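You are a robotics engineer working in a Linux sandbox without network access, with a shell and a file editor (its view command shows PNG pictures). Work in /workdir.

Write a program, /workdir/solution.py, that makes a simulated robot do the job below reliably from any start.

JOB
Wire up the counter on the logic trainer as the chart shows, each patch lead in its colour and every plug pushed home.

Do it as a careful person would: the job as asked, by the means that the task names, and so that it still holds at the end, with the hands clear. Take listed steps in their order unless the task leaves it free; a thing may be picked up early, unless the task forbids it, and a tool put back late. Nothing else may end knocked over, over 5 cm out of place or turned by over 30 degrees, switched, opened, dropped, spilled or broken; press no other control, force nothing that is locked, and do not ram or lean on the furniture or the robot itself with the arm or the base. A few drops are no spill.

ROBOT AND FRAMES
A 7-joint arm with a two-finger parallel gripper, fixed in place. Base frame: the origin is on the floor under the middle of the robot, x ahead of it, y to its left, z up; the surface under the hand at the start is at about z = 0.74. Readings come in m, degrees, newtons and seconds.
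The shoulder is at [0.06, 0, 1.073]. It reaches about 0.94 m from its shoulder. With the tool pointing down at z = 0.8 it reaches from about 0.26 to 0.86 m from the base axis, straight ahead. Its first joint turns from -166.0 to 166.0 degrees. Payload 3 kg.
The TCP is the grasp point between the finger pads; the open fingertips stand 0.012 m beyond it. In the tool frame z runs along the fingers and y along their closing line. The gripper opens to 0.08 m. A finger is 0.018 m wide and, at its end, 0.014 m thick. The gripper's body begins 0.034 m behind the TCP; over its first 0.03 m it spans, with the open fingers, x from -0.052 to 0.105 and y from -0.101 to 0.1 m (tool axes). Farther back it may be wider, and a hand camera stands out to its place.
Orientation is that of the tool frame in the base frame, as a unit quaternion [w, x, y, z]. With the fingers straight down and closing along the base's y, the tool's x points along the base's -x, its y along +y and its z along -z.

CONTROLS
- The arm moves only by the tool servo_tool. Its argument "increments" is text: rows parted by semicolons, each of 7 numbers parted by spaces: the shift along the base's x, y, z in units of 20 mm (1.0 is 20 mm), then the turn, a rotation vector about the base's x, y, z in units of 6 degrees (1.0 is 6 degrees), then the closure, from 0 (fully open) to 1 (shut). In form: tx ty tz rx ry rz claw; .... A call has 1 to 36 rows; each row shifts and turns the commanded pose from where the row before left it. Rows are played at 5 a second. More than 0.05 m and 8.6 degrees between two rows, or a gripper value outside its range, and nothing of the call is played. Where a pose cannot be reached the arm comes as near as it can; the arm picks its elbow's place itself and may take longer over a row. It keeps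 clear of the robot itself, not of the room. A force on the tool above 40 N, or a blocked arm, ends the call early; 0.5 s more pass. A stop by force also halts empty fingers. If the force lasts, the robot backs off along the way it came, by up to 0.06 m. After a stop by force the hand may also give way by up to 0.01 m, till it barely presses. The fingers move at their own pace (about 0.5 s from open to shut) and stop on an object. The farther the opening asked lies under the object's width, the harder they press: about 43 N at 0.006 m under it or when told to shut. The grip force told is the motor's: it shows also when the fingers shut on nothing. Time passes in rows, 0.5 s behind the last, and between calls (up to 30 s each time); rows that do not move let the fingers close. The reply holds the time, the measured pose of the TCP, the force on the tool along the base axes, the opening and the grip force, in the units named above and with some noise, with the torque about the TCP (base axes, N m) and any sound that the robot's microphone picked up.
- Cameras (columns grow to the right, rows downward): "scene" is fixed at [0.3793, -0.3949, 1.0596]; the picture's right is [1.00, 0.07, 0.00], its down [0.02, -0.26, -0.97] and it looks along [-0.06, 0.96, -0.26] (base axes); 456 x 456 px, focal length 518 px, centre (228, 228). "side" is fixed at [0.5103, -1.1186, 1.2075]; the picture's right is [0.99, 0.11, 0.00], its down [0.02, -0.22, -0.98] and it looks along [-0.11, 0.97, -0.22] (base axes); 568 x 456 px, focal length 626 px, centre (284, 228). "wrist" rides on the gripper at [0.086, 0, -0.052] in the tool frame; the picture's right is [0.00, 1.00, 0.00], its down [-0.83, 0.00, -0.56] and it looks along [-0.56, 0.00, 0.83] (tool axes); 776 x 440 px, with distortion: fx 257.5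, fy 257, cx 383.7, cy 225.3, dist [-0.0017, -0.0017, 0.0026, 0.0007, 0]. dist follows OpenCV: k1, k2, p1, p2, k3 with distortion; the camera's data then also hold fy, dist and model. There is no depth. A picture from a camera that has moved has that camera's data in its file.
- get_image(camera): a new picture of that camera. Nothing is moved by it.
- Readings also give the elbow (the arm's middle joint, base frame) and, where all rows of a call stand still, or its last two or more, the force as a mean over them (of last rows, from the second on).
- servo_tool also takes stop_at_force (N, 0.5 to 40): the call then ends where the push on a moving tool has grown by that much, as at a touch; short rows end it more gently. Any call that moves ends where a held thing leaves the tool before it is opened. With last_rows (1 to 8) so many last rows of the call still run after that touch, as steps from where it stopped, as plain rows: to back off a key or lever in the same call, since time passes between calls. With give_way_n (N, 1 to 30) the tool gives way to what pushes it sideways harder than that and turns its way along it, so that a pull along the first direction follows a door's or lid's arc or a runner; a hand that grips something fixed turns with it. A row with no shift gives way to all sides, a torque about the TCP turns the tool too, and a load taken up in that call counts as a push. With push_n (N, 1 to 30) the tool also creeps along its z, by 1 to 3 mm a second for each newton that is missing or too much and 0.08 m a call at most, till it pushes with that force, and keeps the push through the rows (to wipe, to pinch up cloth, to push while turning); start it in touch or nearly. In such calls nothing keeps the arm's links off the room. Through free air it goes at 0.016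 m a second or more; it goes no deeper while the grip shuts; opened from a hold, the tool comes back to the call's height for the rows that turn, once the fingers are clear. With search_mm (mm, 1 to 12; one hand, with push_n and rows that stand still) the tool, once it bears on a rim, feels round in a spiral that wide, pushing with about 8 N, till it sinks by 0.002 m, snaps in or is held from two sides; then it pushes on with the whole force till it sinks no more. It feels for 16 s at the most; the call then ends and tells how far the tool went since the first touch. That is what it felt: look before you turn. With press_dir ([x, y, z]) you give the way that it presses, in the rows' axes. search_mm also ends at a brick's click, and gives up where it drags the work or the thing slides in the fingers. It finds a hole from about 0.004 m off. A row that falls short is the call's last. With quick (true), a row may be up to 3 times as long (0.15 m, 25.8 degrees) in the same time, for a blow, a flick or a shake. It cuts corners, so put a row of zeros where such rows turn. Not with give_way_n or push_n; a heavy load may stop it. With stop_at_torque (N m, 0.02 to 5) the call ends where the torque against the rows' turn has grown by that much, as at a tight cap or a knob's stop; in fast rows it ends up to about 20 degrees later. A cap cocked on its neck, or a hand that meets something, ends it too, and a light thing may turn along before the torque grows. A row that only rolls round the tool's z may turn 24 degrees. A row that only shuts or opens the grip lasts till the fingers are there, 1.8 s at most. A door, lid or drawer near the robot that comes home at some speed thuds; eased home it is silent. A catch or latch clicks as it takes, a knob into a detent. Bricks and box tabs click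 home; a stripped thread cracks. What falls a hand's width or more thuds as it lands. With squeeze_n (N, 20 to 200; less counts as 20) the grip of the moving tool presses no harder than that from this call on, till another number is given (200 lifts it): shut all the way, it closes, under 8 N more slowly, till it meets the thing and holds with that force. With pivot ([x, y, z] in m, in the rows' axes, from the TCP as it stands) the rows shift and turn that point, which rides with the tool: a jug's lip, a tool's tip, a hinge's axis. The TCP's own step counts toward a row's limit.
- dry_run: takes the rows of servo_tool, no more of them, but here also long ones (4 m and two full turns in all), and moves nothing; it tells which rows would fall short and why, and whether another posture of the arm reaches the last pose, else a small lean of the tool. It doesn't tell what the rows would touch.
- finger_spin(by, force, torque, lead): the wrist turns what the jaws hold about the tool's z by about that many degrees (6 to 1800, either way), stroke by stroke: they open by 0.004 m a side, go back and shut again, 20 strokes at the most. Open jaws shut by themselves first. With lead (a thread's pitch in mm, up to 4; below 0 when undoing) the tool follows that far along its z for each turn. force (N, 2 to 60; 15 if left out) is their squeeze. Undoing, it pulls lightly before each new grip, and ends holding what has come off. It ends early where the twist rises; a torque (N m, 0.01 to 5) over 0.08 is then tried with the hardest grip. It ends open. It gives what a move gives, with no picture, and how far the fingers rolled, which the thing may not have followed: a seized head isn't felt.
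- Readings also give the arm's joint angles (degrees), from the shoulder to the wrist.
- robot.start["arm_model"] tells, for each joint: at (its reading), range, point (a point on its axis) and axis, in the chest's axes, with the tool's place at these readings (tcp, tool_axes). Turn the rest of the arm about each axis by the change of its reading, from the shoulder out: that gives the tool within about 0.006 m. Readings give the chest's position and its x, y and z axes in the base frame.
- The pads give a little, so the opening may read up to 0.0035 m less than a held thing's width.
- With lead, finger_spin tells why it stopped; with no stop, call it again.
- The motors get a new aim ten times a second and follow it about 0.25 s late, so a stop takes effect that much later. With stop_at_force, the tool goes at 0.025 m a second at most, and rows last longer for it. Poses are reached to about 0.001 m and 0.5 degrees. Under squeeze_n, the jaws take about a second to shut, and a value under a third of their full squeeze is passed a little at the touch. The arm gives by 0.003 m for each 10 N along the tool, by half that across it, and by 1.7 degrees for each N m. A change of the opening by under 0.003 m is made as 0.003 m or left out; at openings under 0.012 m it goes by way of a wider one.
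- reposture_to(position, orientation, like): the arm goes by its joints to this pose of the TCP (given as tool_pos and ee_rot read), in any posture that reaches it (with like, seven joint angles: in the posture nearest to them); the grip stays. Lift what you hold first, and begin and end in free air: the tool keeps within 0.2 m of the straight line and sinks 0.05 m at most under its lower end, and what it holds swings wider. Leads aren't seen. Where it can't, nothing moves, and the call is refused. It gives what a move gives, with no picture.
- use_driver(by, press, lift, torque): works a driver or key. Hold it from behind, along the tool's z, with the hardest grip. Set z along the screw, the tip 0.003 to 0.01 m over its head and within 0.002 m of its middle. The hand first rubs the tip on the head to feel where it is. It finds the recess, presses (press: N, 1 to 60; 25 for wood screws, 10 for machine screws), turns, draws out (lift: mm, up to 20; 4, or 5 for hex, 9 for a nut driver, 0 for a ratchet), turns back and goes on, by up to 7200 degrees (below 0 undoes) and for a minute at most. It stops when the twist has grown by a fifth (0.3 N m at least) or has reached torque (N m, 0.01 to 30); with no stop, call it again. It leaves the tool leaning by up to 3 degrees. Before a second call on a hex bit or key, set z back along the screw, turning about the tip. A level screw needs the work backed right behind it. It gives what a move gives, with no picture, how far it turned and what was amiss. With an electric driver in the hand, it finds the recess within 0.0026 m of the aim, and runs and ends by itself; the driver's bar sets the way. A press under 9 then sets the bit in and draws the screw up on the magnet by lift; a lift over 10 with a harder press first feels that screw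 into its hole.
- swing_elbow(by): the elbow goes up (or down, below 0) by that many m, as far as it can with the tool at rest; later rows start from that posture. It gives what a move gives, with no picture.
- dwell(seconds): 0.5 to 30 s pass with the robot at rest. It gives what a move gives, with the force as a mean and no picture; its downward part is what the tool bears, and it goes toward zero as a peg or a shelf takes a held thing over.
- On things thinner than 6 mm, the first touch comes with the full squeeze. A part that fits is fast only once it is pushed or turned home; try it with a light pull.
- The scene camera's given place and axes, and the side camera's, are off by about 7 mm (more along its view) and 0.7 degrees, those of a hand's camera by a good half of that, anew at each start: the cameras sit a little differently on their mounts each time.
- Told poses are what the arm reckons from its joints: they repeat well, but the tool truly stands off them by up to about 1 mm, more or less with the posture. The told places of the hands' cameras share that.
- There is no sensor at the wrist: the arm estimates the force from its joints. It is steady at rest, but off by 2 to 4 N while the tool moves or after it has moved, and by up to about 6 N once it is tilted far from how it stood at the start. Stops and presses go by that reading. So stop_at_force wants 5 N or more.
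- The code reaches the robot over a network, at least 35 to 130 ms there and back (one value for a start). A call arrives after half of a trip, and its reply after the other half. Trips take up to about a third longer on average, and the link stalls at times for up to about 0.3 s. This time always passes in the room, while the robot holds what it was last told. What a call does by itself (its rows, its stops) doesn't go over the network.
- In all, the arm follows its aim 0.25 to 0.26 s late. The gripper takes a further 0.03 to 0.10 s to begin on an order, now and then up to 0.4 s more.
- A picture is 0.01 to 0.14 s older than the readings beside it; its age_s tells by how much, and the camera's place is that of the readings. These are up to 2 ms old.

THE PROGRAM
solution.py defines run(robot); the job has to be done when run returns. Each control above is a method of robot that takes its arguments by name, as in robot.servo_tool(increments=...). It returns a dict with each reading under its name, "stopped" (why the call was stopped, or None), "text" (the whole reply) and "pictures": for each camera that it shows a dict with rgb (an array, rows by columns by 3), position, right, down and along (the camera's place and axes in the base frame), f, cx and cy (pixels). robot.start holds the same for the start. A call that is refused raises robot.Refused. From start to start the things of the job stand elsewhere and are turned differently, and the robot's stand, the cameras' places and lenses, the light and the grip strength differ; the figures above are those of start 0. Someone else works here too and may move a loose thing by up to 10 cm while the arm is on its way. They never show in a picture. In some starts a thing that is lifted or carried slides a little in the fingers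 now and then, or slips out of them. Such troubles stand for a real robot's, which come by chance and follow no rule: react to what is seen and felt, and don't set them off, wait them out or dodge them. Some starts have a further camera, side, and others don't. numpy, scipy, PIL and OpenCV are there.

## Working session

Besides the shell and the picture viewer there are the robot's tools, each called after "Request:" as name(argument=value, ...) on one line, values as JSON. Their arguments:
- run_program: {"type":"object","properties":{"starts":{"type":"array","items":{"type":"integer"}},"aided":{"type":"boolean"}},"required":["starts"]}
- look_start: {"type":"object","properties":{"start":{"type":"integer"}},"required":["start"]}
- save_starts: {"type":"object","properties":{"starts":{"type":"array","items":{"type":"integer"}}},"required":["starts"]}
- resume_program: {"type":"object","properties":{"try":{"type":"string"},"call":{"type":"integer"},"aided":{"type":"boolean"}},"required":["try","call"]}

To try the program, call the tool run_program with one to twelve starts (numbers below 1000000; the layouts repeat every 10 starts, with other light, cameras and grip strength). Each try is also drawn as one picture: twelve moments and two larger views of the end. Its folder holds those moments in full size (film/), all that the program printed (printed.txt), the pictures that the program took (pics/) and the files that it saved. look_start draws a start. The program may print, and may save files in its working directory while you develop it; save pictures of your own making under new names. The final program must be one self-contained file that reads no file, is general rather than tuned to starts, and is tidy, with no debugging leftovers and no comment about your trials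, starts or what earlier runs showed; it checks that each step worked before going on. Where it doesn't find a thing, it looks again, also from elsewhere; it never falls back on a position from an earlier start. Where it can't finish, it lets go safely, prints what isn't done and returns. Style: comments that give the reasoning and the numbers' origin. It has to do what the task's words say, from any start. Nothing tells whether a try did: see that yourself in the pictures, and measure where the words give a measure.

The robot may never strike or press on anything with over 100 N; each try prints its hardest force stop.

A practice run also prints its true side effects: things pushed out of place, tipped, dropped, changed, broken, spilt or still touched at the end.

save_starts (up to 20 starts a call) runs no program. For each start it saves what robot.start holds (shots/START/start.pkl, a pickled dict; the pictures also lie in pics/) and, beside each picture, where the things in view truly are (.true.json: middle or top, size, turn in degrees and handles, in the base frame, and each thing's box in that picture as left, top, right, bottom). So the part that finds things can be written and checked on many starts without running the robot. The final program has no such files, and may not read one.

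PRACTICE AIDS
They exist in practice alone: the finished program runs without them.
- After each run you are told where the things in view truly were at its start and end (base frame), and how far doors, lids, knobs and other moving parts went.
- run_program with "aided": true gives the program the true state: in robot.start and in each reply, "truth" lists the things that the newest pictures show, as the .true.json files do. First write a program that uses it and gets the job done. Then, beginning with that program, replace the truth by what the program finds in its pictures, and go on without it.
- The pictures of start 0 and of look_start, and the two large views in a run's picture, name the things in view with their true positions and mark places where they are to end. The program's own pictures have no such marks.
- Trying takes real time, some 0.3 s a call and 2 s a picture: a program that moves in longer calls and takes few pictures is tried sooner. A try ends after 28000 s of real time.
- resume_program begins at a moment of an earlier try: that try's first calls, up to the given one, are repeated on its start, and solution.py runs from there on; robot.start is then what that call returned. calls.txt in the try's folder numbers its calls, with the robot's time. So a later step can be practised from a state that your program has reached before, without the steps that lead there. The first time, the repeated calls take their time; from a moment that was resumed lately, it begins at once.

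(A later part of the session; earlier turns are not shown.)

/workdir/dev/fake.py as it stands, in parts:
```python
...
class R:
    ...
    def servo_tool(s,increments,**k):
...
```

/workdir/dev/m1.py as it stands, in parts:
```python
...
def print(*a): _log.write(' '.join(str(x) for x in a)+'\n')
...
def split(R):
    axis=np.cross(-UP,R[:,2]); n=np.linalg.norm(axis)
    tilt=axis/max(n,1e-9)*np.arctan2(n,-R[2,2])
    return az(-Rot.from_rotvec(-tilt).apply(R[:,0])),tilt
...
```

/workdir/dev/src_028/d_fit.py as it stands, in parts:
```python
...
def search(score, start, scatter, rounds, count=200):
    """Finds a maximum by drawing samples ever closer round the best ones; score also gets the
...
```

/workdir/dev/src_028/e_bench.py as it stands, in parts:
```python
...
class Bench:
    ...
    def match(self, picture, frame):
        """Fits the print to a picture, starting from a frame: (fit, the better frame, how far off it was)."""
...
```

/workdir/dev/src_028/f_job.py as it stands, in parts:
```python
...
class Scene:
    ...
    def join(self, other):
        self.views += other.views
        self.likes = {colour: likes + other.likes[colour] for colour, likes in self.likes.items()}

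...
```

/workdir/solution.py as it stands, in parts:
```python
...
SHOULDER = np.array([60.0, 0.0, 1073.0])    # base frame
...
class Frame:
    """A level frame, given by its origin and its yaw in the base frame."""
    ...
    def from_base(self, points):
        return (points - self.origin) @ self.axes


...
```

```bash
cd /workdir; for f in runs/02[0-6]*/log.txt; do g=$(grep -m1 "^## frame" $f | cut -c1-60); echo "$f $g"; done | head -60; f=$(ls runs/026*/log.txt | head -1); grep -n -B12 -A3 "   flat" $f | head -60 | cut -c1-220
```

```text
runs/020_start46/log.txt ## frame [411.4, 548.9, 774.3] -51.38 mount [43.8, 20.0, 18.
runs/020_start47/log.txt ## frame [331.0, 514.1, 773.8] -42.03 mount [22.0, -7.9, 53.
runs/020_start48/log.txt ## frame [286.2, 556.0, 773.8] -47.44 mount [31.1, -14.3, 58
runs/020_start49/log.txt 
runs/020_start53/log.txt ## frame [310.5, 578.2, 773.5] -42.77 mount [-16.1, -2.0, 1.
runs/020_start54/log.txt ## frame [578.6, 301.3, 773.3] -83.08 mount [4.3, -35.8, 21.
runs/021_start55/log.txt ## frame [243.8, 608.9, 774.4] -44.97 mount [26.9, 8.7, 94.2
runs/021_start56/log.txt ## frame [410.3, 549.2, 774.8] -51.25 mount [1.1, 23.1, -94.
runs/021_start57/log.txt ## frame [331.7, 513.5, 772.8] -42.06 mount [37.7, 32.3, -42
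runs/021_start58/log.txt ## frame [287.3, 555.2, 773.5] -47.43 mount [4.6, -7.4, -25.
runs/021_start59/log.txt ## frame [376.0, 513.0, 773.5] -50.19 mount [-29.5, 37.3, -4
runs/021_start60/log.txt ## frame [358.6, 469.5, 773.7] -44.81 mount [25.6, 7.6, -29.
runs/021_start61/log.txt ## frame [347.4, 609.6, 774.4] -54.33 mount [-9.1, -2.9, -19
runs/021_start62/log.txt ## frame [370.9, 493.9, 775.1] -50.19 mount [55.2, -13.5, 64
runs/022_start57/log.txt ## frame [331.7, 513.5, 772.8] -42.06 mount [37.7, 32.3, -42
runs/023_start58/log.txt ## frame [287.3, 555.2, 773.5] -47.43 mount [4.6, -7.4, -25.
runs/024_start63/log.txt ## frame [310.9, 576.6, 772.3] -42.91 mount [17.9, 5.2, -34.
runs/024_start64/log.txt ## frame [579.5, 301.8, 773.4] -83.04 mount [18.5, -45.6, 7.
runs/024_start65/log.txt ## frame [244.2, 608.1, 774.7] -44.8 mount [1.4, 11.6, -13.7
runs/024_start66/log.txt ## frame [411.4, 548.0, 773.6] -51.24 mount [16.8, 14.7, 36.
runs/024_start67/log.txt ## frame [331.4, 513.4, 773.2] -41.93 mount [0.0, -13.4, 12.
runs/024_start68/log.txt ## frame [286.1, 556.4, 773.6] -47.29 mount [21.7, -29.1, 24
runs/024_start69/log.txt ## frame [376.3, 513.4, 773.9] -50.03 mount [-7.5, 35.9, -0.
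runs/024_start70/log.txt ## frame [359.6, 468.2, 774.8] -45.23 mount [6.1, 31.3, 61.9
runs/024_start71/log.txt ## frame [347.5, 608.8, 774.3] -54.46 mount [0.8, -16.0, 94.
runs/024_start72/log.txt ## frame [370.5, 494.2, 774.3] -50.28 mount [-2.9, -2.8, -40
runs/025_start73/log.txt ## frame [309.9, 577.4, 773.3] -42.85 mount [10.9, -14.0, -9
runs/025_start74/log.txt ## frame [579.8, 301.8, 773.5] -83.04 mount [2.6, -51.6, 45.
runs/025_start75/log.txt ## frame [244.4, 607.7, 773.9] -44.9 mount [-34.6, -31.6, -9
runs/026_start76/log.txt ## frame [410.6, 549.0, 773.3] -51.26 mount [6.1, 4.0, 78.0,
runs/026_start77/log.txt ## frame [329.9, 513.9, 773.8] -42.02 mount [-16.7, -37.9, 4
runs/026_start80/log.txt ## frame [358.8, 468.0, 773.7] -45.24 mount [-36.0, -14.3, 7
runs/026_start83/log.txt ## frame [309.8, 578.2, 774.4] -42.66 mount [-22.7, 12.1, -1
38-## laid c [9.1, -0.4, 7.9] tilt 90 | [([-168, -144, -24], -174, 18), ([34, -135, 142], 0, 0)]
39-  43 serv 103.0 [100.1, -133.4, 70.5] 90 0 F [-0.4, -0.3, 1.1] w 10.9 q [39, 15, 12, 138, -7, 27, -162] 195s  
40-   track [0.4, 0.3, 0.0] 0.0 1.04
41-   seen 0.84 prior 88.15 beta 92.15 c [9.8, 0.0, 7.0] lane [100.0, -85.0, 0.0]
42-## before c [7.1, 0.4, 8.5] tilt 90 | [([-150, -169, -24], -171, 17), ([100, -126, 62], 89, 0)]
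43-  45 serv 105.3 [100.0, -120.9, 6.3] 90 23 F [0.4, -0.2, 0.0] w 10.9 q [39, 34, 11, 117, -2, 53, -168] 201s  
44-  46 serv 109.8 [99.9, -86.6, 30.7] 90 0 F [-1.2, -2.4, 1.3] w 11.2 q [41, 26, 8, 128, -8, 26, -163] 214s  
45-  47 serv 111.1 [99.9, -86.6, 30.7] 90 0 F [-1.2, -1.7, -0.1] w 10.9 q [41, 26, 8, 128, -8, 26, -163] 216s {'squeeze_n': 200} 
46-  48 serv 112.5 [100.4, -95.5, 15.4] 90 0 F [-0.5, -1.0, 1.6] w 10.9 q [43, 27, 6, 130, -8, 23, -162] 220s  
47-  49 serv 119.2 [100.2, -84.6, 14.7] 90 0 F [-1.4, -0.5, -0.5] w 10.9 q [43, 29, 6, 127, -8, 25, -162] 235s {'stop_at_force': 8} {'stopped': "stopped in row 30: the force on the tool changed by as much as was asked; t
48-  50 serv 121.0 [100.2, -104.9, 75.5] 90 0 F [0.9, -1.0, -0.6] w 10.9 q [40, 18, 10, 133, -6, 30, -164] 241s  
49-   track [-0.5, -0.2, 0.0] 0.0 1.02
50:   flat True [-6.4, 0.7, 22.2] side 90
51-## upright c [-6.8, 1.0, 19.2] tilt 0 | [([-118, -166, -24], 177, 18), ([101, -110, 56], 0, 90)]
52-   swing -4.42
53-  52 serv 124.8 [66.4, -52.0, 60.7] 30 0 F [0.7, -1.0, -0.3] w 10.9 q [51, 27, 2, 120, -2, 33, -105] 253s  
--
90-  82 serv 170.7 [-84.1, -149.8, 69.8] -126 0 F [-1.7, -0.4, 0.7] w 10.9 q [77, 22, -6, 127, 5, 32, 65] 352s  
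91-  83 serv 176.9 [100.8, -132.7, 70.1] 90 0 F [-1.6, 1.0, 0.7] w 10.9 q [23, 17, 26, 138, -17, 28, -156] 380s  
92-   track [0.6, 0.4, 0.0] 0.0 0.87
93-   seen 0.94 prior 78.39 beta 74.39 c [9.4, 0.0, 10.1] lane [100.0, -85.0, 0.0]
94-## before c [8.1, 0.5, 9.2] tilt 72 | [([101, -124, 61], 84, 18), ([62, -56, 12], 0, 90)]
95-  85 serv 178.8 [99.5, -121.9, 7.8] 91 11 F [0.2, -0.2, 0.8] w 10.9 q [26, 30, 23, 126, -17, 37, -158] 387s  
96-  86 serv 183.2 [99.9, -86.8, 29.6] 90 0 F [0.9, -3.2, 1.3] w 11.2 q [28, 28, 21, 128, -21, 28, -154] 405s  
97-  87 serv 184.5 [99.8, -86.7, 29.7] 90 0 F [0.6, -1.3, 1.1] w 10.9 q [28, 28, 21, 128, -21, 28, -154] 409s {'squeeze_n': 200} 
98-  88 serv 185.9 [100.4, -96.3, 15.4] 90 0 F [-0.2, -2.0, 0.9] w 10.9 q [28, 29, 20, 129, -23, 25, -152] 413s  
99-  89 serv 190.9 [100.5, -89.7, 15.1] 90 0 F [-0.1, -1.4, 0.9] w 10.9 q [28, 30, 20, 128, -23, 26, -152] 428s {'stop_at_force': 8} {'stopped': "stopped in row 22: the force on the tool changed by as much as was asked; 
100-  90 serv 192.7 [100.7, -109.4, 75.8] 90 0 F [-0.3, 0.3, -0.7] w 10.9 q [23, 19, 26, 133, -17, 31, -156] 434s  
101-   track [-0.3, -0.2, 0.0] 0.0 0.96
102:   flat True [-1.3, 0.7, 17.9] side 90
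103-## upright c [-1.8, 1.2, 16.5] tilt 1 | [([102, -110, 59], 78, 89), ([62, -56, 12], 0, 90)]
104-   swing -4.2
105-  92 serv 194.1 [125.8, -108.6, 90.7] 90 0 F [-0.6, 0.0, 0.2] w 10.9 q [20, 16, 27, 134, -14, 32, -160] 439s  
--
147-  121 serv 245.0 [-11.3, -14.2, 15.3] -120 9 F [-0.7, 0.9, 2.1] w 10.9 q [39, 45, 20, 98, -12, 47, 54] 583s  
148-   sprang 0.46 [-0.7, 0.9, 2.1]
149-  122 serv 250.4 [-10.7, -14.6, 31.8] -120 9 F [-0.0, -0.6, 0.0] w 10.9 q [37, 42, 22, 102, -10, 44, 53] 596s {'give_way_n': 3} 
150-## pulled [0.6, -0.4, 16.5] [-0.0, -0.6, 0.0] 
151-  123 serv 251.8 [-10.6, -14.8, 115.4] -120 9 F [-0.8, -0.2, -0.4] w 10.9 q [35, 33, 24, 102, -7, 51, 52] 599s  
152-## TROUBLE green Q4 again
153-  124 serv 259.7 [48.9, -48.1, 212.4] 90 0 F [0.3, -0.4, 1.2] w 10.9 q [-6, 29, 67, 114, -32, 59, -143] 624s  
154-  125 serv 263.3 [99.8, -114.2, 69.1] 90 0 F [-0.9, -1.5, 0.5] w 10.9 q [-7, 32, 55, 132, -44, 38, -137] 636s  
155-  126 serv 265.5 [100.0, -95.8, 16.9] 90 0 F [1.7, -2.2, 4.1] w 10.9 q [1, 40, 46, 126, -52, 36, -133] 642s  
156-  127 serv 273.1 [99.9, -79.0, 16.7] 90 0 F [-0.2, -2.8, 2.7] w 10.9 q [2, 42, 46, 123, -51, 37, -135] 659s {'stop_at_force': 8} 
157-  128 serv 274.9 [100.8, -99.4, 76.0] 90 0 F [0.4, -0.5, -0.3] w 10.9 q [-6, 33, 55, 129, -43, 40, -139] 663s  
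158-   track [0.5, -0.2, 0.0] 0.0 0.93
159:   flat False [-7.0, -1.8, 22.1] side 90
160-## upright c [7.0, 0.9, 7.8] tilt 79 | [([101, -91, 68], 88, 11), ([62, -56, 12], 0, 90)]
161-## TROUBLE green Q4 the plug did not meet the wall
162-  130 serv 282.9 [99.9, -98.7, 205.6] -136 0 F [1.4, -0.8, -1.8] w 10.9 q [3, 5, 48, 129, -5, 48, 62] 687s  
--
183-  151 serv 321.8 [-123.9, -152.4, 69.9] -127 0 F [0.0, -0.4, -0.7] w 10.9 q [75, 24, -1, 123, 1, 33, 72] 759s  
184-  152 serv 328.1 [98.4, -134.2, 70.0] 90 0 F [-0.4, -1.1, 1.7] w 10.9 q [16, 18, 33, 138, -21, 28, -153] 777s  
185-   track [0.1, 0.1, 0.0] 0.0 0.84
186-   seen 0.91 prior 76.99 beta 72.99 c [8.8, 0.0, 9.5] lane [100.0, -85.0, 0.0]
187-## before c [7.5, 0.5, 9.2] tilt 69 | [([99, -126, 61], 65, 21), ([62, -56, 12], 0, 90)]
188-  154 serv 330.3 [100.2, -121.2, 6.3] 90 9 F [1.9, -0.7, 0.6] w 10.9 q [20, 32, 29, 127, -24, 36, -152] 784s  
189-  155 serv 334.7 [99.9, -86.7, 28.8] 90 0 F [-0.5, -2.3, 0.3] w 11.2 q [21, 30, 27, 127, -28, 29, -149] 797s  
190-  156 serv 336.0 [99.9, -86.6, 28.9] 90 0 F [-1.1, -0.0, -0.2] w 10.9 q [21, 30, 27, 127, -28, 29, -149] 801s {'squeeze_n': 200} 
191-  157 serv 337.4 [100.3, -95.2, 15.7] 90 0 F [0.4, -0.5, -0.1] w 10.9 q [23, 30, 25, 128, -28, 26, -148] 805s  
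```

```bash
cd /workdir; python3 - <<'E'
import re,glob,ast
import numpy as np
rows=[]
for f in sorted(glob.glob('runs/02[4-6]*/log.txt')):
    L=open(f).read().split('\n')
    bef=None;seen=None
    for i,l in enumerate(L):
        if l.startswith('   seen'): seen=l
        if l.startswith('## before'): bef=l
        m=re.match(r"   flat (\w+) (\[.*?\]) side (\S+)",l)
        if m:
            t=re.match(r"## upright c (\[.*?\]) tilt (\d+)",L[i+1])
            p=[x for x in L[i-4:i] if 'stop_at_force' in x]
            if not t or not p or not bef: continue
            b=re.match(r"## before c (\[.*?\]) tilt (\d+)",bef)
            s=re.match(r"   seen (\S+) prior (\S+) beta (\S+) c (\[.*?\])",seen)
            pl=ast.literal_eval(re.search(r"(\[.*?\])",p[-1])[1]); side=float(m[3])
            out={90:-85-pl[1],0:-140-pl[0],180:pl[0]-140}[side]
            rows.append((f[9:17],m[1],side,round(out,1),ast.literal_eval(t[1]),int(t[2]),'before',b and ast.literal_eval(b[1]),b and int(b[2]),'seen',ast.literal_eval(s[4]),float(s[3])))
for r in rows:
    if r[5]>8 and r[5]<60: print(*r)
import pickle; pickle.dump(rows,open('/tmp/rows.pkl','wb'))
g=[r for r in rows if r[5]<4 and r[7] and r[8]>40]
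out=np.array([r[3] for r in g]); cx=np.array([r[4][0] for r in g]); cz=np.array([r[4][2] for r in g])
sx=np.array([r[10][0] for r in g]); sz=np.array([r[10][2] for r in g]); be=np.radians([r[11] for r in g])
print(len(g),'out',np.percentile(out,[0,2,10,50,90,100]),'out-cx',np.percentile(out-cx,[0,2,10,50,90,100]))
A=np.c_[sx,sz,np.sin(be),np.cos(be),np.ones(len(g))]
w=np.linalg.lstsq(A,out,rcond=None)[0]; print(w,(A@w-out).std(),out.std())
for lo in range(50,115,10):
    k=(np.degrees(be)>=lo)&(np.degrees(be)<lo+10)
    if k.any(): print(lo,k.sum(),out[k].mean().round(1),out[k].std().round(1),cz[k].mean().round(1),cz[k].std().round(1))
E
```

```text
start65/ True 90.0 3.7 [-2.0, -0.7, 19.7] 12 before [8.8, -0.7, 8.7] 90 seen [9.8, 0.0, 7.0] 92.39
start72/ True 0.0 3.2 [-3.9, -0.1, 18.0] 10 before [4.7, 0.7, 13.1] 60 seen [5.0, 0.7, 12.8] 43.7
start75/ True 0.0 -1.4 [-11.7, -0.8, 17.6] 34 before [10.4, 0.1, 6.5] 90 seen [10.1, 0.0, 8.1] 88.61
start75/ False 0.0 -6.1 [-14.3, -0.2, 15.9] 51 before [10.4, 0.1, 6.5] 90 seen [10.1, 0.0, 8.1] 88.61
start75/ True 0.0 2.8 [-6.8, -0.3, 20.3] 10 before [10.5, 0.1, 6.9] 90 seen [10.1, 0.0, 8.2] 88.09
start83/ True 90.0 -2.2 [-7.6, 0.4, 20.1] 13 before [10.2, 0.3, 11.4] 83 seen [10.9, 0.0, 9.8] 85.68
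start83/ False 0.0 -2.4 [-8.1, 0.0, 18.4] 24 before [10.1, -0.3, 7.1] 90 seen [9.5, 0.0, 7.3] 88.22
start83/ True 0.0 -2.2 [-7.0, -0.4, 18.0] 22 before [8.7, -0.7, 10.2] 73 seen [9.5, 0.0, 9.9] 75.32
177 out [-2.5  -1.4  -0.5   2.    4.94  8.5 ] out-cx [  2.4     3.152   3.7     5.6     7.6   144.5  ]
[ -5.08549468   3.48427476   2.68957194 -40.264799    23.11961542] 1.9219547257366998 2.0159214967334544
50 1 8.5 0.0 16.4 0.0
60 3 2.9 2.4 17.0 3.0
70 75 2.1 2.1 18.1 2.1
80 62 2.0 1.9 22.6 23.9
90 34 1.9 1.6 19.9 1.0
100 2 5.3 1.2 21.4 0.2
```

```bash
cd /workdir; python3 - <<'E'
exec(open('solution.py').read())
F={0:([359,468,774],-45.2),1:([347.5,609,774],-54.4),2:([370.5,494,774],-50.3),3:([310,577,774],-42.8),4:([579.5,302,774],-83),5:([244,608,774],-44.9),6:([411,549,774],-51.3),7:([331,513.5,774],-42),8:([286,556,774],-47.4),9:([376,513,774],-50)}
for k,(o,y) in F.items():
    f=Frame(o,y); s=f.from_base(SHOULDER)
    print(k,'shoulder',s.round(),[int(np.hypot(*(np.array(p)-s[:2]))) for p in ((-325,-95),(-220,20),(-240,-30),(-240,-10),(-188,13),(-188,-62),(-112,45),(-145,-135))])
E
grep -h "^## frame" runs/024*/log.txt | sed 's/mount.*edges//'
```

```text
0 shoulder [ 121. -542.  299.] [631, 657, 626, 643, 635, 571, 631, 486]
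1 shoulder [ 328. -588.  299.] [818, 818, 796, 810, 792, 736, 771, 654]
2 shoulder [ 182. -554.  299.] [684, 700, 672, 688, 677, 615, 667, 531]
3 shoulder [ 209. -593.  299.] [730, 748, 720, 735, 724, 662, 714, 578]
4 shoulder [ 236. -552.  299.] [724, 732, 707, 721, 707, 648, 691, 565]
5 shoulder [ 299. -561.  299.] [778, 778, 756, 770, 752, 696, 731, 614]
6 shoulder [ 209. -617.  299.] [746, 768, 739, 755, 744, 682, 735, 598]
7 shoulder [ 142. -563.  299.] [661, 686, 655, 672, 663, 599, 658, 515]
8 shoulder [ 256. -543.  299.] [733, 737, 713, 728, 711, 654, 693, 572]
9 shoulder [ 190. -572.  299.] [701, 719, 691, 707, 696, 634, 686, 550]
## frame [310.9, 576.6, 772.3] -42.91  [[128.0, 150.0, 289.0], [291.0, 591.0, 446.0], [222.0, 233.0, 78.0]]
## frame [579.5, 301.8, 773.4] -83.04  [[153.0, 129.0, 290.0], [280.0, 578.0, 447.0], [210.0, 246.0, 79.0]]
## frame [244.2, 608.1, 774.7] -44.8  [[124.0, 132.0, 278.0], [272.0, 572.0, 422.0], [252.0, 252.0, 102.0]]
## frame [411.4, 548.0, 773.6] -51.24  [[103.0, 148.0, 274.0], [284.0, 582.0, 417.0], [244.0, 212.0, 79.0]]
## frame [331.4, 513.4, 773.2] -41.93  [[128.0, 113.0, 270.0], [300.0, 600.0, 457.0], [238.0, 254.0, 96.0]]
## frame [286.1, 556.4, 773.6] -47.29  [[124.0, 149.0, 286.0], [290.0, 590.0, 434.0], [251.0, 239.0, 95.0]]
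## frame [376.3, 513.4, 773.9] -50.03  [[140.0, 140.0, 290.0], [283.0, 582.0, 419.0], [243.0, 243.0, 93.0]]
## frame [359.6, 468.2, 774.8] -45.23  [[135.0, 114.0, 274.0], [301.0, 601.0, 451.0], [235.0, 235.0, 85.0]]
## frame [347.5, 608.8, 774.3] -54.46  [[129.0, 171.0, 298.0], [295.0, 591.0, 419.0], [249.0, 200.0, 77.0]]
## frame [370.5, 494.2, 774.3] -50.28  [[136.0, 186.0, 309.0], [293.0, 591.0, 428.0], [225.0, 198.0, 62.0]]
```

```bash
cd /workdir; cmp solution.py dev/solution_028.py && cat > solution.py <<'E'
def run(robot):
    r = robot.servo_tool(increments='0 0 0 0 0 0 1;0 0 0 0 0 0 1;0 0 0 0 0 0 1', squeeze_n=200)
    print('grip', r['grasp_force'], r['width'])
E
```

```text
(no output)
```

Request:
run_program(starts=[75,83,103,106,111,112,65,67,68,105,107,108], aided=true)

```text
start 75: the program ran to its end; ended at 2 s after 1 calls; force stops 0; side effects: none; picture: runs/030_start75/film.png
truly, at the start (base frame, m): white patch lead middle [0.397, 0.318, 0.742]; white patch plug middle [0.304, 0.319, 0.746], turned -80.0 degrees; white patch plug middle [0.31, 0.284, 0.746], turned -80.0 degrees; black patch lead middle [0.175, 0.787, 0.749]; black patch plug middle [0.097, 0.771, 0.746], turned -34.0 degrees; black patch plug middle [0.127, 0.75, 0.746], turned -34.0 degrees; red patch lead middle [0.098, 0.724, 0.743]; red patch plug middle [0.019, 0.675, 0.746], turned -46.0 degrees; red patch plug middle [0.044, 0.648, 0.746], turned -46.0 degrees; yellow patch lead middle [0.493, 0.492, 0.742]; yellow patch plug middle [0.4, 0.498, 0.746], turned -83.0 degrees; yellow patch plug middle [0.404, 0.463, 0.746], turned -83.0 degrees; green patch lead middle [0.061, 0.611, 0.742]; green patch plug middle [0.071, 0.519, 0.746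], turned 17.0 degrees; green patch plug middle [0.105, 0.53, 0.746], turned 17.0 degrees; blue patch lead middle [0.28, 0.319, 0.742]
truly, at the end (base frame, m): white patch lead middle [0.397, 0.318, 0.742]; white patch plug middle [0.304, 0.319, 0.746], turned -80.0 degrees; white patch plug middle [0.31, 0.284, 0.746], turned -80.0 degrees; black patch lead middle [0.175, 0.787, 0.749]; black patch plug middle [0.097, 0.771, 0.746], turned -34.0 degrees; black patch plug middle [0.127, 0.75, 0.746], turned -34.0 degrees; red patch lead middle [0.098, 0.724, 0.743]; red patch plug middle [0.019, 0.675, 0.746], turned -46.0 degrees; red patch plug middle [0.044, 0.648, 0.746], turned -46.0 degrees; yellow patch lead middle [0.493, 0.492, 0.742]; yellow patch plug middle [0.4, 0.498, 0.746], turned -83.0 degrees; yellow patch plug middle [0.404, 0.463, 0.746], turned -83.0 degrees; green patch lead middle [0.061, 0.611, 0.742]; green patch plug middle [0.071, 0.519, 0.746], turned 17.0 degrees; green patch plug middle [0.105, 0.53, 0.746], turned 17.0 degrees; blue patch lead middle [0.28, 0.319, 0.742]
grip 24.0 0.0

start 83: the program ran to its end; ended at 2 s after 1 calls; force stops 0; side effects: none; picture: runs/030_start83/film.png
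truly, at the start (base frame, m): white patch lead middle [0.648, 0.438, 0.742]; white patch plug middle [0.555, 0.436, 0.746], turned -78.0 degrees; white patch plug middle [0.563, 0.4, 0.746], turned -78.0 degrees; black patch lead middle [0.226, 0.78, 0.742]; black patch plug middle [0.153, 0.754, 0.746], turned -54.0 degrees; black patch plug middle [0.174, 0.725, 0.746], turned -54.0 degrees; red patch lead middle [0.136, 0.749, 0.742]; red patch plug middle [0.099, 0.699, 0.746], turned -69.0 degrees; red patch plug middle [0.112, 0.666, 0.746], turned -69.0 degrees; yellow patch lead middle [0.509, 0.418, 0.742]; yellow patch plug middle [0.437, 0.374, 0.746], turned -63.0 degrees; yellow patch plug middle [0.453, 0.342, 0.746], turned -63.0 degrees; green patch lead middle [0.02, 0.586, 0.742]; green patch plug middle [0.105, 0.549, 0.746], turned 78.0 degrees; green patch plug middle [0.113, 0.584, 0.746], turned 78.0 degrees; blue patch lead middle [0.257, 0.386, 0.742]
truly, at the end (base frame, m): white patch lead middle [0.648, 0.438, 0.742]; white patch plug middle [0.555, 0.436, 0.746], turned -78.0 degrees; white patch plug middle [0.563, 0.4, 0.746], turned -78.0 degrees; black patch lead middle [0.226, 0.78, 0.742]; black patch plug middle [0.153, 0.754, 0.746], turned -54.0 degrees; black patch plug middle [0.174, 0.725, 0.746], turned -54.0 degrees; red patch lead middle [0.136, 0.749, 0.742]; red patch plug middle [0.099, 0.699, 0.746], turned -69.0 degrees; red patch plug middle [0.112, 0.666, 0.746], turned -69.0 degrees; yellow patch lead middle [0.509, 0.418, 0.742]; yellow patch plug middle [0.437, 0.374, 0.746], turned -63.0 degrees; yellow patch plug middle [0.453, 0.342, 0.746], turned -63.0 degrees; green patch lead middle [0.02, 0.586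, 0.742]; green patch plug middle [0.105, 0.549, 0.746], turned 78.0 degrees; green patch plug middle [0.113, 0.584, 0.746], turned 78.0 degrees; blue patch lead middle [0.257, 0.386, 0.742]
grip 22.0 0.0

start 103: the program ran to its end; ended at 2 s after 1 calls; force stops 0; side effects: none; picture: runs/030_start103/film.png
truly, at the start (base frame, m): white patch lead middle [0.648, 0.438, 0.742]; white patch plug middle [0.555, 0.436, 0.746], turned -78.0 degrees; white patch plug middle [0.563, 0.4, 0.746], turned -78.0 degrees; black patch lead middle [0.226, 0.78, 0.742]; black patch plug middle [0.153, 0.754, 0.746], turned -54.0 degrees; black patch plug middle [0.174, 0.725, 0.746], turned -54.0 degrees; red patch lead middle [0.136, 0.749, 0.742]; red patch plug middle [0.099, 0.699, 0.746], turned -69.0 degrees; red patch plug middle [0.112, 0.666, 0.746], turned -69.0 degrees; yellow patch lead middle [0.509, 0.419, 0.742]; yellow patch plug middle [0.437, 0.374, 0.746], turned -63.0 degrees; yellow patch plug middle [0.453, 0.342, 0.746], turned -63.0 degrees; green patch lead middle [0.02, 0.586, 0.742]; green patch plug middle [0.105, 0.549, 0.746], turned 78.0 degrees; green patch plug middle [0.113, 0.584, 0.746], turned 78.0 degrees; blue patch lead middle [0.257, 0.386, 0.742]
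truly, at the end (base frame, m): white patch lead middle [0.648, 0.438, 0.742]; white patch plug middle [0.555, 0.436, 0.746], turned -78.0 degrees; white patch plug middle [0.563, 0.4, 0.746], turned -78.0 degrees; black patch lead middle [0.226, 0.78, 0.742]; black patch plug middle [0.153, 0.754, 0.746], turned -54.0 degrees; black patch plug middle [0.174, 0.725, 0.746], turned -54.0 degrees; red patch lead middle [0.136, 0.749, 0.742]; red patch plug middle [0.099, 0.699, 0.746], turned -69.0 degrees; red patch plug middle [0.112, 0.666, 0.746], turned -69.0 degrees; yellow patch lead middle [0.509, 0.419, 0.742]; yellow patch plug middle [0.437, 0.374, 0.746], turned -63.0 degrees; yellow patch plug middle [0.453, 0.342, 0.746], turned -63.0 degrees; green patch lead middle [0.02, 0.586, 0.742]; green patch plug middle [0.105, 0.549, 0.746], turned 78.0 degrees; green patch plug middle [0.113, 0.584, 0.746], turned 78.0 degrees; blue patch lead middle [0.257, 0.386, 0.742]
grip 24.3 0.0

start 106: the program ran to its end; ended at 2 s after 1 calls; force stops 0; side effects: none; picture: runs/030_start106/film.png
truly, at the start (base frame, m): white patch lead middle [0.645, 0.312, 0.742]; white patch plug middle [0.555, 0.29, 0.746], turned -65.0 degrees; white patch plug middle [0.57, 0.257, 0.746], turned -65.0 degrees; black patch lead middle [0.317, 0.753, 0.744]; black patch plug middle [0.245, 0.694, 0.746], turned -40.0 degrees; red patch lead middle [0.246, 0.73, 0.742]; red patch plug middle [0.155, 0.709, 0.746], turned -66.0 degrees; red patch plug middle [0.169, 0.676, 0.746], turned -66.0 degrees; yellow patch lead middle [0.599, 0.437, 0.742]; yellow patch plug middle [0.514, 0.398, 0.746], turned -54.0 degrees; yellow patch plug middle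 [0.535, 0.369, 0.746], turned -54.0 degrees; green patch lead middle [0.145, 0.581, 0.742]; green patch plug middle [0.212, 0.517, 0.746], turned 57.0 degrees; green patch plug middle [0.231, 0.547, 0.746], turned 57.0 degrees; blue patch lead middle [0.31, 0.356, 0.742]; blue patch plug middle [0.297, 0.448, 0.746], turned -161.0 degrees
truly, at the end (base frame, m): white patch lead middle [0.645, 0.312, 0.742]; white patch plug middle [0.555, 0.29, 0.746], turned -65.0 degrees; white patch plug middle [0.57, 0.257, 0.746], turned -65.0 degrees; black patch lead middle [0.317, 0.753, 0.744]; black patch plug middle [0.245, 0.694, 0.746], turned -40.0 degrees; red patch lead middle [0.246, 0.73, 0.742]; red patch plug middle [0.155, 0.709, 0.746], turned -66.0 degrees; red patch plug middle [0.169, 0.676, 0.746], turned -66.0 degrees; yellow patch lead middle [0.599, 0.437, 0.742]; yellow patch plug middle [0.514, 0.398, 0.746], turned -54.0 degrees; yellow patch plug middle [0.535, 0.369, 0.746], turned -54.0 degrees; green patch lead middle [0.145, 0.581, 0.742]; green patch plug middle [0.212, 0.517, 0.746], turned 57.0 degrees; green patch plug middle [0.231, 0.547, 0.746], turned 57.0 degrees; blue patch lead middle [0.31, 0.356, 0.742]; blue patch plug middle [0.297, 0.448, 0.746], turned -161.0 degrees
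grip 30.9 0.0

start 111: the program ran to its end; ended at 2 s after 1 calls; force stops 0; side effects: none; picture: runs/030_start111/film.png
truly, at the start (base frame, m): white patch lead middle [0.509, 0.35, 0.742]; white patch plug middle [0.418, 0.332, 0.746], turned -68.0 degrees; white patch plug middle [0.431, 0.298, 0.746], turned -68.0 degrees; black patch lead middle [0.266, 0.75, 0.742]; black patch plug middle [0.174, 0.748, 0.746], turned -77.0 degrees; black patch plug middle [0.181, 0.713, 0.746], turned -78.0 degrees; red patch lead middle [0.163, 0.77, 0.742]; red patch plug middle [0.071, 0.759, 0.746], turned -74.0 degrees; red patch plug middle [0.081, 0.724, 0.746], turned -74.0 degrees; yellow patch lead middle [0.557, 0.477, 0.742]; yellow patch plug middle [0.47, 0.445, 0.746], turned -59.0 degrees; yellow patch plug middle [0.488, 0.415, 0.746], turned -59.0 degrees; green patch lead middle [0.09, 0.648, 0.742]; green patch plug middle [0.133, 0.566, 0.746], turned 39.0 degrees; green patch plug middle [0.161, 0.589, 0.746], turned 39.0 degrees; blue patch lead middle [0.321, 0.392, 0.742]
truly, at the end (base frame, m): white patch lead middle [0.509, 0.35, 0.742]; white patch plug middle [0.418, 0.332, 0.746], turned -68.0 degrees; white patch plug middle [0.431, 0.298, 0.746], turned -68.0 degrees; black patch lead middle [0.266, 0.75, 0.742]; black patch plug middle [0.174, 0.748, 0.746], turned -77.0 degrees; black patch plug middle [0.181, 0.713, 0.746], turned -78.0 degrees; red patch lead middle [0.163, 0.77, 0.742]; red patch plug middle [0.071, 0.759, 0.746], turned -74.0 degrees; red patch plug middle [0.081, 0.724, 0.746], turned -74.0 degrees; yellow patch lead middle [0.557, 0.477, 0.742]; yellow patch plug middle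 [0.47, 0.445, 0.746], turned -59.0 degrees; yellow patch plug middle [0.488, 0.415, 0.746], turned -59.0 degrees; green patch lead middle [0.09, 0.648, 0.742]; green patch plug middle [0.133, 0.566, 0.746], turned 39.0 degrees; green patch plug middle [0.161, 0.589, 0.746], turned 39.0 degrees; blue patch lead middle [0.321, 0.392, 0.742]
grip 24.6 0.0

start 112: the program ran to its end; ended at 2 s after 1 calls; force stops 0; side effects: none; picture: runs/030_start112/film.png
truly, at the start (base frame, m): white patch lead middle [0.595, 0.304, 0.742]; white patch plug middle [0.528, 0.239, 0.746], turned -35.0 degrees; white patch plug middle [0.558, 0.219, 0.746], turned -35.0 degrees; black patch lead middle [0.258, 0.619, 0.743]; black patch plug middle [0.166, 0.605, 0.746], turned -70.0 degrees; black patch plug middle [0.178, 0.571, 0.746], turned -70.0 degrees; red patch lead middle [0.163, 0.761, 0.742]; red patch plug middle [0.091, 0.702, 0.746], turned -39.0 degrees; red patch plug middle [0.119, 0.679, 0.746], turned -39.0 degrees; yellow patch lead middle [0.623, 0.454, 0.742]; yellow patch plug middle [0.571, 0.413, 0.746], turned -48.0 degrees; yellow patch plug middle [0.596, 0.387, 0.746], turned -48.0 degrees; green patch lead middle [0.157, 0.456, 0.742]; green patch plug middle [0.223, 0.39, 0.746], turned 56.0 degrees; green patch plug middle [0.243, 0.42, 0.746], turned 56.0 degrees; blue patch lead middle [0.414, 0.306, 0.742]
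truly, at the end (base frame, m): white patch lead middle [0.595, 0.304, 0.742]; white patch plug middle [0.528, 0.239, 0.746], turned -35.0 degrees; white patch plug middle [0.558, 0.219, 0.746], turned -35.0 degrees; black patch lead middle [0.258, 0.619, 0.743]; black patch plug middle [0.166, 0.605, 0.746], turned -70.0 degrees; black patch plug middle [0.178, 0.571, 0.746], turned -70.0 degrees; red patch lead middle [0.163, 0.761, 0.742]; red patch plug middle [0.091, 0.702, 0.746], turned -39.0 degrees; red patch plug middle [0.119, 0.679, 0.746], turned -39.0 degrees; yellow patch lead middle [0.623, 0.454, 0.742]; yellow patch plug middle [0.571, 0.413, 0.746], turned -48.0 degrees; yellow patch plug middle [0.596, 0.387, 0.746], turned -48.0 degrees; green patch lead middle [0.157, 0.456, 0.742]; green patch plug middle [0.223, 0.39, 0.746], turned 56.0 degrees; green patch plug middle [0.243, 0.42, 0.746], turned 56.0 degrees; blue patch lead middle [0.414, 0.306, 0.742]
grip 30.1 0.0

start 65: the program ran to its end; ended at 2 s after 1 calls; force stops 0; side effects: none; picture: runs/030_start65/film.png
truly, at the start (base frame, m): white patch lead middle [0.397, 0.318, 0.742]; white patch plug middle [0.304, 0.319, 0.746], turned -80.0 degrees; white patch plug middle [0.31, 0.284, 0.746], turned -80.0 degrees; black patch lead middle [0.175, 0.787, 0.749]; black patch plug middle [0.097, 0.771, 0.746], turned -34.0 degrees; black patch plug middle [0.127, 0.75, 0.746], turned -34.0 degrees; red patch lead middle [0.098, 0.724, 0.743]; red patch plug middle [0.019, 0.675, 0.746], turned -46.0 degrees; red patch plug middle [0.044, 0.648, 0.746], turned -46.0 degrees; yellow patch lead middle [0.493, 0.492, 0.742]; yellow patch plug middle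 [0.4, 0.498, 0.746], turned -83.0 degrees; yellow patch plug middle [0.404, 0.463, 0.746], turned -83.0 degrees; green patch lead middle [0.061, 0.611, 0.742]; green patch plug middle [0.071, 0.519, 0.746], turned 17.0 degrees; green patch plug middle [0.105, 0.53, 0.746], turned 17.0 degrees; blue patch lead middle [0.28, 0.319, 0.742]
truly, at the end (base frame, m): white patch lead middle [0.397, 0.318, 0.742]; white patch plug middle [0.304, 0.319, 0.746], turned -80.0 degrees; white patch plug middle [0.31, 0.284, 0.746], turned -80.0 degrees; black patch lead middle [0.175, 0.787, 0.749]; black patch plug middle [0.097, 0.771, 0.746], turned -34.0 degrees; black patch plug middle [0.127, 0.75, 0.746], turned -34.0 degrees; red patch lead middle [0.098, 0.724, 0.743]; red patch plug middle [0.019, 0.675, 0.746], turned -46.0 degrees; red patch plug middle [0.044, 0.648, 0.746], turned -46.0 degrees; yellow patch lead middle [0.493, 0.492, 0.742]; yellow patch plug middle [0.4, 0.498, 0.746], turned -83.0 degrees; yellow patch plug middle [0.404, 0.463, 0.746], turned -83.0 degrees; green patch lead middle [0.061, 0.611, 0.742]; green patch plug middle [0.071, 0.519, 0.746], turned 17.0 degrees; green patch plug middle [0.105, 0.53, 0.746], turned 17.0 degrees; blue patch lead middle [0.28, 0.319, 0.742]
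grip 30.2 0.0

start 67: the program ran to its end; ended at 2 s after 1 calls; force stops 0; side effects: none; picture: runs/030_start67/film.png
truly, at the start (base frame, m): white patch lead middle [0.537, 0.262, 0.742]; white patch plug middle [0.445, 0.253, 0.746], turned -73.0 degrees; white patch plug middle [0.455, 0.219, 0.746], turned -73.0 degrees; black patch lead middle [0.124, 0.663, 0.742]; black patch plug middle [0.085, 0.578, 0.746], turned -14.0 degrees; black patch plug middle [0.12, 0.57, 0.746], turned -14.0 degrees; red patch lead middle [0.207, 0.811, 0.742]; red patch plug middle [0.117, 0.786, 0.746], turned -64.0 degrees; red patch plug middle [0.133, 0.754, 0.746], turned -64.0 degrees; yellow patch lead middle [0.461, 0.337, 0.742]; yellow patch plug middle [0.377, 0.298, 0.746], turned -54.0 degrees; yellow patch plug middle [0.398, 0.269, 0.746], turned -54.0 degrees; green patch lead middle [0.08, 0.495, 0.742]; green patch plug middle [0.161, 0.449, 0.746], turned 71.0 degrees; green patch plug middle [0.172, 0.483, 0.746], turned 71.0 degrees; blue patch lead middle [0.344, 0.306, 0.742]
truly, at the end (base frame, m): white patch lead middle [0.537, 0.262, 0.742]; white patch plug middle [0.445, 0.253, 0.746], turned -73.0 degrees; white patch plug middle [0.455, 0.219, 0.746], turned -73.0 degrees; black patch lead middle [0.124, 0.663, 0.742]; black patch plug middle [0.085, 0.578, 0.746], turned -14.0 degrees; black patch plug middle [0.12, 0.57, 0.746], turned -14.0 degrees; red patch lead middle [0.207, 0.811, 0.742]; red patch plug middle [0.117, 0.786, 0.746], turned -64.0 degrees; red patch plug middle [0.133, 0.754, 0.746], turned -64.0 degrees; yellow patch lead middle [0.461, 0.337, 0.742]; yellow patch plug middle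 [0.377, 0.298, 0.746], turned -54.0 degrees; yellow patch plug middle [0.398, 0.269, 0.746], turned -54.0 degrees; green patch lead middle [0.08, 0.495, 0.742]; green patch plug middle [0.161, 0.449, 0.746], turned 71.0 degrees; green patch plug middle [0.172, 0.483, 0.746], turned 71.0 degrees; blue patch lead middle [0.344, 0.306, 0.742]
grip 20.1 0.0

start 68: the program ran to its end; ended at 2 s after 1 calls; force stops 0; side effects: none; picture: runs/030_start68/film.png
truly, at the start (base frame, m): white patch lead middle [0.477, 0.359, 0.743]; white patch plug middle [0.405, 0.3, 0.746], turned -39.0 degrees; white patch plug middle [0.434, 0.277, 0.746], turned -39.0 degrees; black patch lead middle [0.199, 0.757, 0.742]; black patch plug middle [0.129, 0.706, 0.746], turned -36.0 degrees; black patch plug middle [0.158, 0.685, 0.746], turned -36.0 degrees; red patch lead middle [0.112, 0.702, 0.742]; red patch plug middle [0.065, 0.635, 0.746], turned -45.0 degrees; red patch plug middle [0.09, 0.61, 0.746], turned -45.0 degrees; yellow patch lead middle [0.497, 0.496, 0.742]; yellow patch plug middle [0.436, 0.424, 0.746], turned -21.0 degrees; yellow patch plug middle [0.469, 0.411, 0.746], turned -21.0 degrees; green patch lead middle [0.025, 0.541, 0.742]; green patch plug middle [0.112, 0.507, 0.746], turned 80.0 degrees; green patch plug middle [0.118, 0.543, 0.746], turned 80.0 degrees; blue patch lead middle [0.366, 0.324, 0.742]
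truly, at the end (base frame, m): white patch lead middle [0.477, 0.359, 0.743]; white patch plug middle [0.405, 0.3, 0.746], turned -39.0 degrees; white patch plug middle [0.434, 0.277, 0.746], turned -39.0 degrees; black patch lead middle [0.199, 0.757, 0.742]; black patch plug middle [0.129, 0.706, 0.746], turned -36.0 degrees; black patch plug middle [0.158, 0.685, 0.746], turned -36.0 degrees; red patch lead middle [0.112, 0.702, 0.742]; red patch plug middle [0.065, 0.635, 0.746], turned -45.0 degrees; red patch plug middle [0.09, 0.61, 0.746], turned -45.0 degrees; yellow patch lead middle [0.497, 0.496, 0.742]; yellow patch plug middle [0.436, 0.424, 0.746], turned -21.0 degrees; yellow patch plug middle [0.469, 0.411, 0.746], turned -21.0 degrees; green patch lead middle [0.025, 0.541, 0.742]; green patch plug middle [0.112, 0.507, 0.746], turned 80.0 degrees; green patch plug middle [0.118, 0.543, 0.746], turned 80.0 degrees; blue patch lead middle [0.366, 0.324, 0.742]
grip 31.5 0.0

start 105: the program ran to its end; ended at 2 s after 1 calls; force stops 0; side effects: none; picture: runs/030_start105/film.png
truly, at the start (base frame, m): white patch lead middle [0.397, 0.318, 0.742]; white patch plug middle [0.304, 0.319, 0.746], turned -80.0 degrees; white patch plug middle [0.31, 0.284, 0.746], turned -80.0 degrees; black patch lead middle [0.175, 0.787, 0.749]; black patch plug middle [0.097, 0.771, 0.746], turned -34.0 degrees; black patch plug middle [0.127, 0.75, 0.746], turned -34.0 degrees; red patch lead middle [0.098, 0.724, 0.743]; red patch plug middle [0.019, 0.675, 0.746], turned -46.0 degrees; red patch plug middle [0.044, 0.648, 0.746], turned -46.0 degrees; yellow patch lead middle [0.493, 0.492, 0.742]; yellow patch plug middle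 [0.4, 0.498, 0.746], turned -83.0 degrees; yellow patch plug middle [0.404, 0.463, 0.746], turned -83.0 degrees; green patch lead middle [0.061, 0.611, 0.742]; green patch plug middle [0.071, 0.519, 0.746], turned 17.0 degrees; green patch plug middle [0.105, 0.53, 0.746], turned 17.0 degrees; blue patch lead middle [0.28, 0.319, 0.742]
truly, at the end (base frame, m): white patch lead middle [0.397, 0.318, 0.742]; white patch plug middle [0.304, 0.319, 0.746], turned -80.0 degrees; white patch plug middle [0.31, 0.284, 0.746], turned -80.0 degrees; black patch lead middle [0.175, 0.787, 0.749]; black patch plug middle [0.097, 0.771, 0.746], turned -34.0 degrees; black patch plug middle [0.127, 0.75, 0.746], turned -34.0 degrees; red patch lead middle [0.098, 0.724, 0.743]; red patch plug middle [0.019, 0.675, 0.746], turned -46.0 degrees; red patch plug middle [0.044, 0.648, 0.746], turned -46.0 degrees; yellow patch lead middle [0.493, 0.492, 0.742]; yellow patch plug middle [0.4, 0.498, 0.746], turned -83.0 degrees; yellow patch plug middle [0.404, 0.463, 0.746], turned -83.0 degrees; green patch lead middle [0.061, 0.611, 0.742]; green patch plug middle [0.071, 0.519, 0.746], turned 17.0 degrees; green patch plug middle [0.105, 0.53, 0.746], turned 17.0 degrees; blue patch lead middle [0.28, 0.319, 0.742]
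grip 30.0 0.0

start 107: the program ran to its end; ended at 2 s after 1 calls; force stops 0; side effects: none; picture: runs/030_start107/film.png
truly, at the start (base frame, m): white patch lead middle [0.537, 0.262, 0.742]; white patch plug middle [0.445, 0.253, 0.746], turned -73.0 degrees; white patch plug middle [0.455, 0.219, 0.746], turned -73.0 degrees; black patch lead middle [0.124, 0.663, 0.742]; black patch plug middle [0.085, 0.578, 0.746], turned -14.0 degrees; black patch plug middle [0.12, 0.57, 0.746], turned -14.0 degrees; red patch lead middle [0.207, 0.811, 0.742]; red patch plug middle [0.117, 0.786, 0.746], turned -64.0 degrees; red patch plug middle [0.133, 0.754, 0.746], turned -64.0 degrees; yellow patch lead middle [0.461, 0.337, 0.742]; yellow patch plug middle [0.377, 0.298, 0.746], turned -54.0 degrees; yellow patch plug middle [0.398, 0.269, 0.746], turned -54.0 degrees; green patch lead middle [0.08, 0.495, 0.742]; green patch plug middle [0.161, 0.449, 0.746], turned 71.0 degrees; green patch plug middle [0.172, 0.483, 0.746], turned 71.0 degrees; blue patch lead middle [0.344, 0.306, 0.742]
truly, at the end (base frame, m): white patch lead middle [0.537, 0.262, 0.742]; white patch plug middle [0.445, 0.253, 0.746], turned -73.0 degrees; white patch plug middle [0.455, 0.219, 0.746], turned -73.0 degrees; black patch lead middle [0.124, 0.663, 0.742]; black patch plug middle [0.085, 0.578, 0.746], turned -14.0 degrees; black patch plug middle [0.12, 0.57, 0.746], turned -14.0 degrees; red patch lead middle [0.207, 0.811, 0.742]; red patch plug middle [0.117, 0.786, 0.746], turned -64.0 degrees; red patch plug middle [0.133, 0.754, 0.746], turned -64.0 degrees; yellow patch lead middle [0.461, 0.337, 0.742]; yellow patch plug middle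 [0.377, 0.298, 0.746], turned -54.0 degrees; yellow patch plug middle [0.398, 0.269, 0.746], turned -54.0 degrees; green patch lead middle [0.08, 0.495, 0.742]; green patch plug middle [0.161, 0.449, 0.746], turned 71.0 degrees; green patch plug middle [0.172, 0.483, 0.746], turned 71.0 degrees; blue patch lead middle [0.344, 0.306, 0.742]
grip 32.9 0.0

start 108: the program ran to its end; ended at 2 s after 1 calls; force stops 0; side effects: none; picture: runs/030_start108/film.png
truly, at the start (base frame, m): white patch lead middle [0.477, 0.359, 0.743]; white patch plug middle [0.405, 0.3, 0.746], turned -39.0 degrees; white patch plug middle [0.434, 0.277, 0.746], turned -39.0 degrees; black patch lead middle [0.199, 0.757, 0.742]; black patch plug middle [0.129, 0.706, 0.746], turned -36.0 degrees; black patch plug middle [0.158, 0.685, 0.746], turned -36.0 degrees; red patch lead middle [0.112, 0.702, 0.742]; red patch plug middle [0.065, 0.635, 0.746], turned -45.0 degrees; red patch plug middle [0.09, 0.61, 0.746], turned -45.0 degrees; yellow patch lead middle [0.497, 0.496, 0.742]; yellow patch plug middle [0.436, 0.424, 0.746], turned -21.0 degrees; yellow patch plug middle [0.469, 0.411, 0.746], turned -21.0 degrees; green patch lead middle [0.025, 0.541, 0.742]; green patch plug middle [0.112, 0.507, 0.746], turned 80.0 degrees; green patch plug middle [0.118, 0.543, 0.746], turned 80.0 degrees; blue patch lead middle [0.366, 0.324, 0.742]
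truly, at the end (base frame, m): white patch lead middle [0.477, 0.359, 0.743]; white patch plug middle [0.405, 0.3, 0.746], turned -39.0 degrees; white patch plug middle [0.434, 0.277, 0.746], turned -39.0 degrees; black patch lead middle [0.199, 0.757, 0.742]; black patch plug middle [0.129, 0.706, 0.746], turned -36.0 degrees; black patch plug middle [0.158, 0.685, 0.746], turned -36.0 degrees; red patch lead middle [0.112, 0.702, 0.742]; red patch plug middle [0.065, 0.635, 0.746], turned -45.0 degrees; red patch plug middle [0.09, 0.61, 0.746], turned -45.0 degrees; yellow patch lead middle [0.497, 0.496, 0.742]; yellow patch plug middle [0.436, 0.424, 0.746], turned -21.0 degrees; yellow patch plug middle [0.469, 0.411, 0.746], turned -21.0 degrees; green patch lead middle [0.025, 0.541, 0.742]; green patch plug middle [0.112, 0.507, 0.746], turned 80.0 degrees; green patch plug middle [0.118, 0.543, 0.746], turned 80.0 degrees; blue patch lead middle [0.366, 0.324, 0.742]
grip 31.7 0.0
```

```bash
cd /workdir; cp dev/solution_028.py solution.py; grep grip runs/030*/printed.txt
```

```text
runs/030_start103/printed.txt:grip 24.3 0.0
runs/030_start105/printed.txt:grip 30.0 0.0
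runs/030_start106/printed.txt:grip 30.9 0.0
runs/030_start107/printed.txt:grip 32.9 0.0
runs/030_start108/printed.txt:grip 31.7 0.0
runs/030_start111/printed.txt:grip 24.6 0.0
runs/030_start112/printed.txt:grip 30.1 0.0
runs/030_start65/printed.txt:grip 30.2 0.0
runs/030_start67/printed.txt:grip 20.1 0.0
runs/030_start68/printed.txt:grip 31.5 0.0
runs/030_start75/printed.txt:grip 24.0 0.0
runs/030_start83/printed.txt:grip 22.0 0.0
```

```bash
cd /workdir; cat > solution.py <<'E'
def run(robot):
    out = []
    for _ in range(3):
        r = robot.servo_tool(increments=';'.join(['0 0 0 0 0 0 1'] * 6), squeeze_n=200)
        out.append(r['grasp_force'])
    print('grip', out)
E
```

```text
(no output)
```

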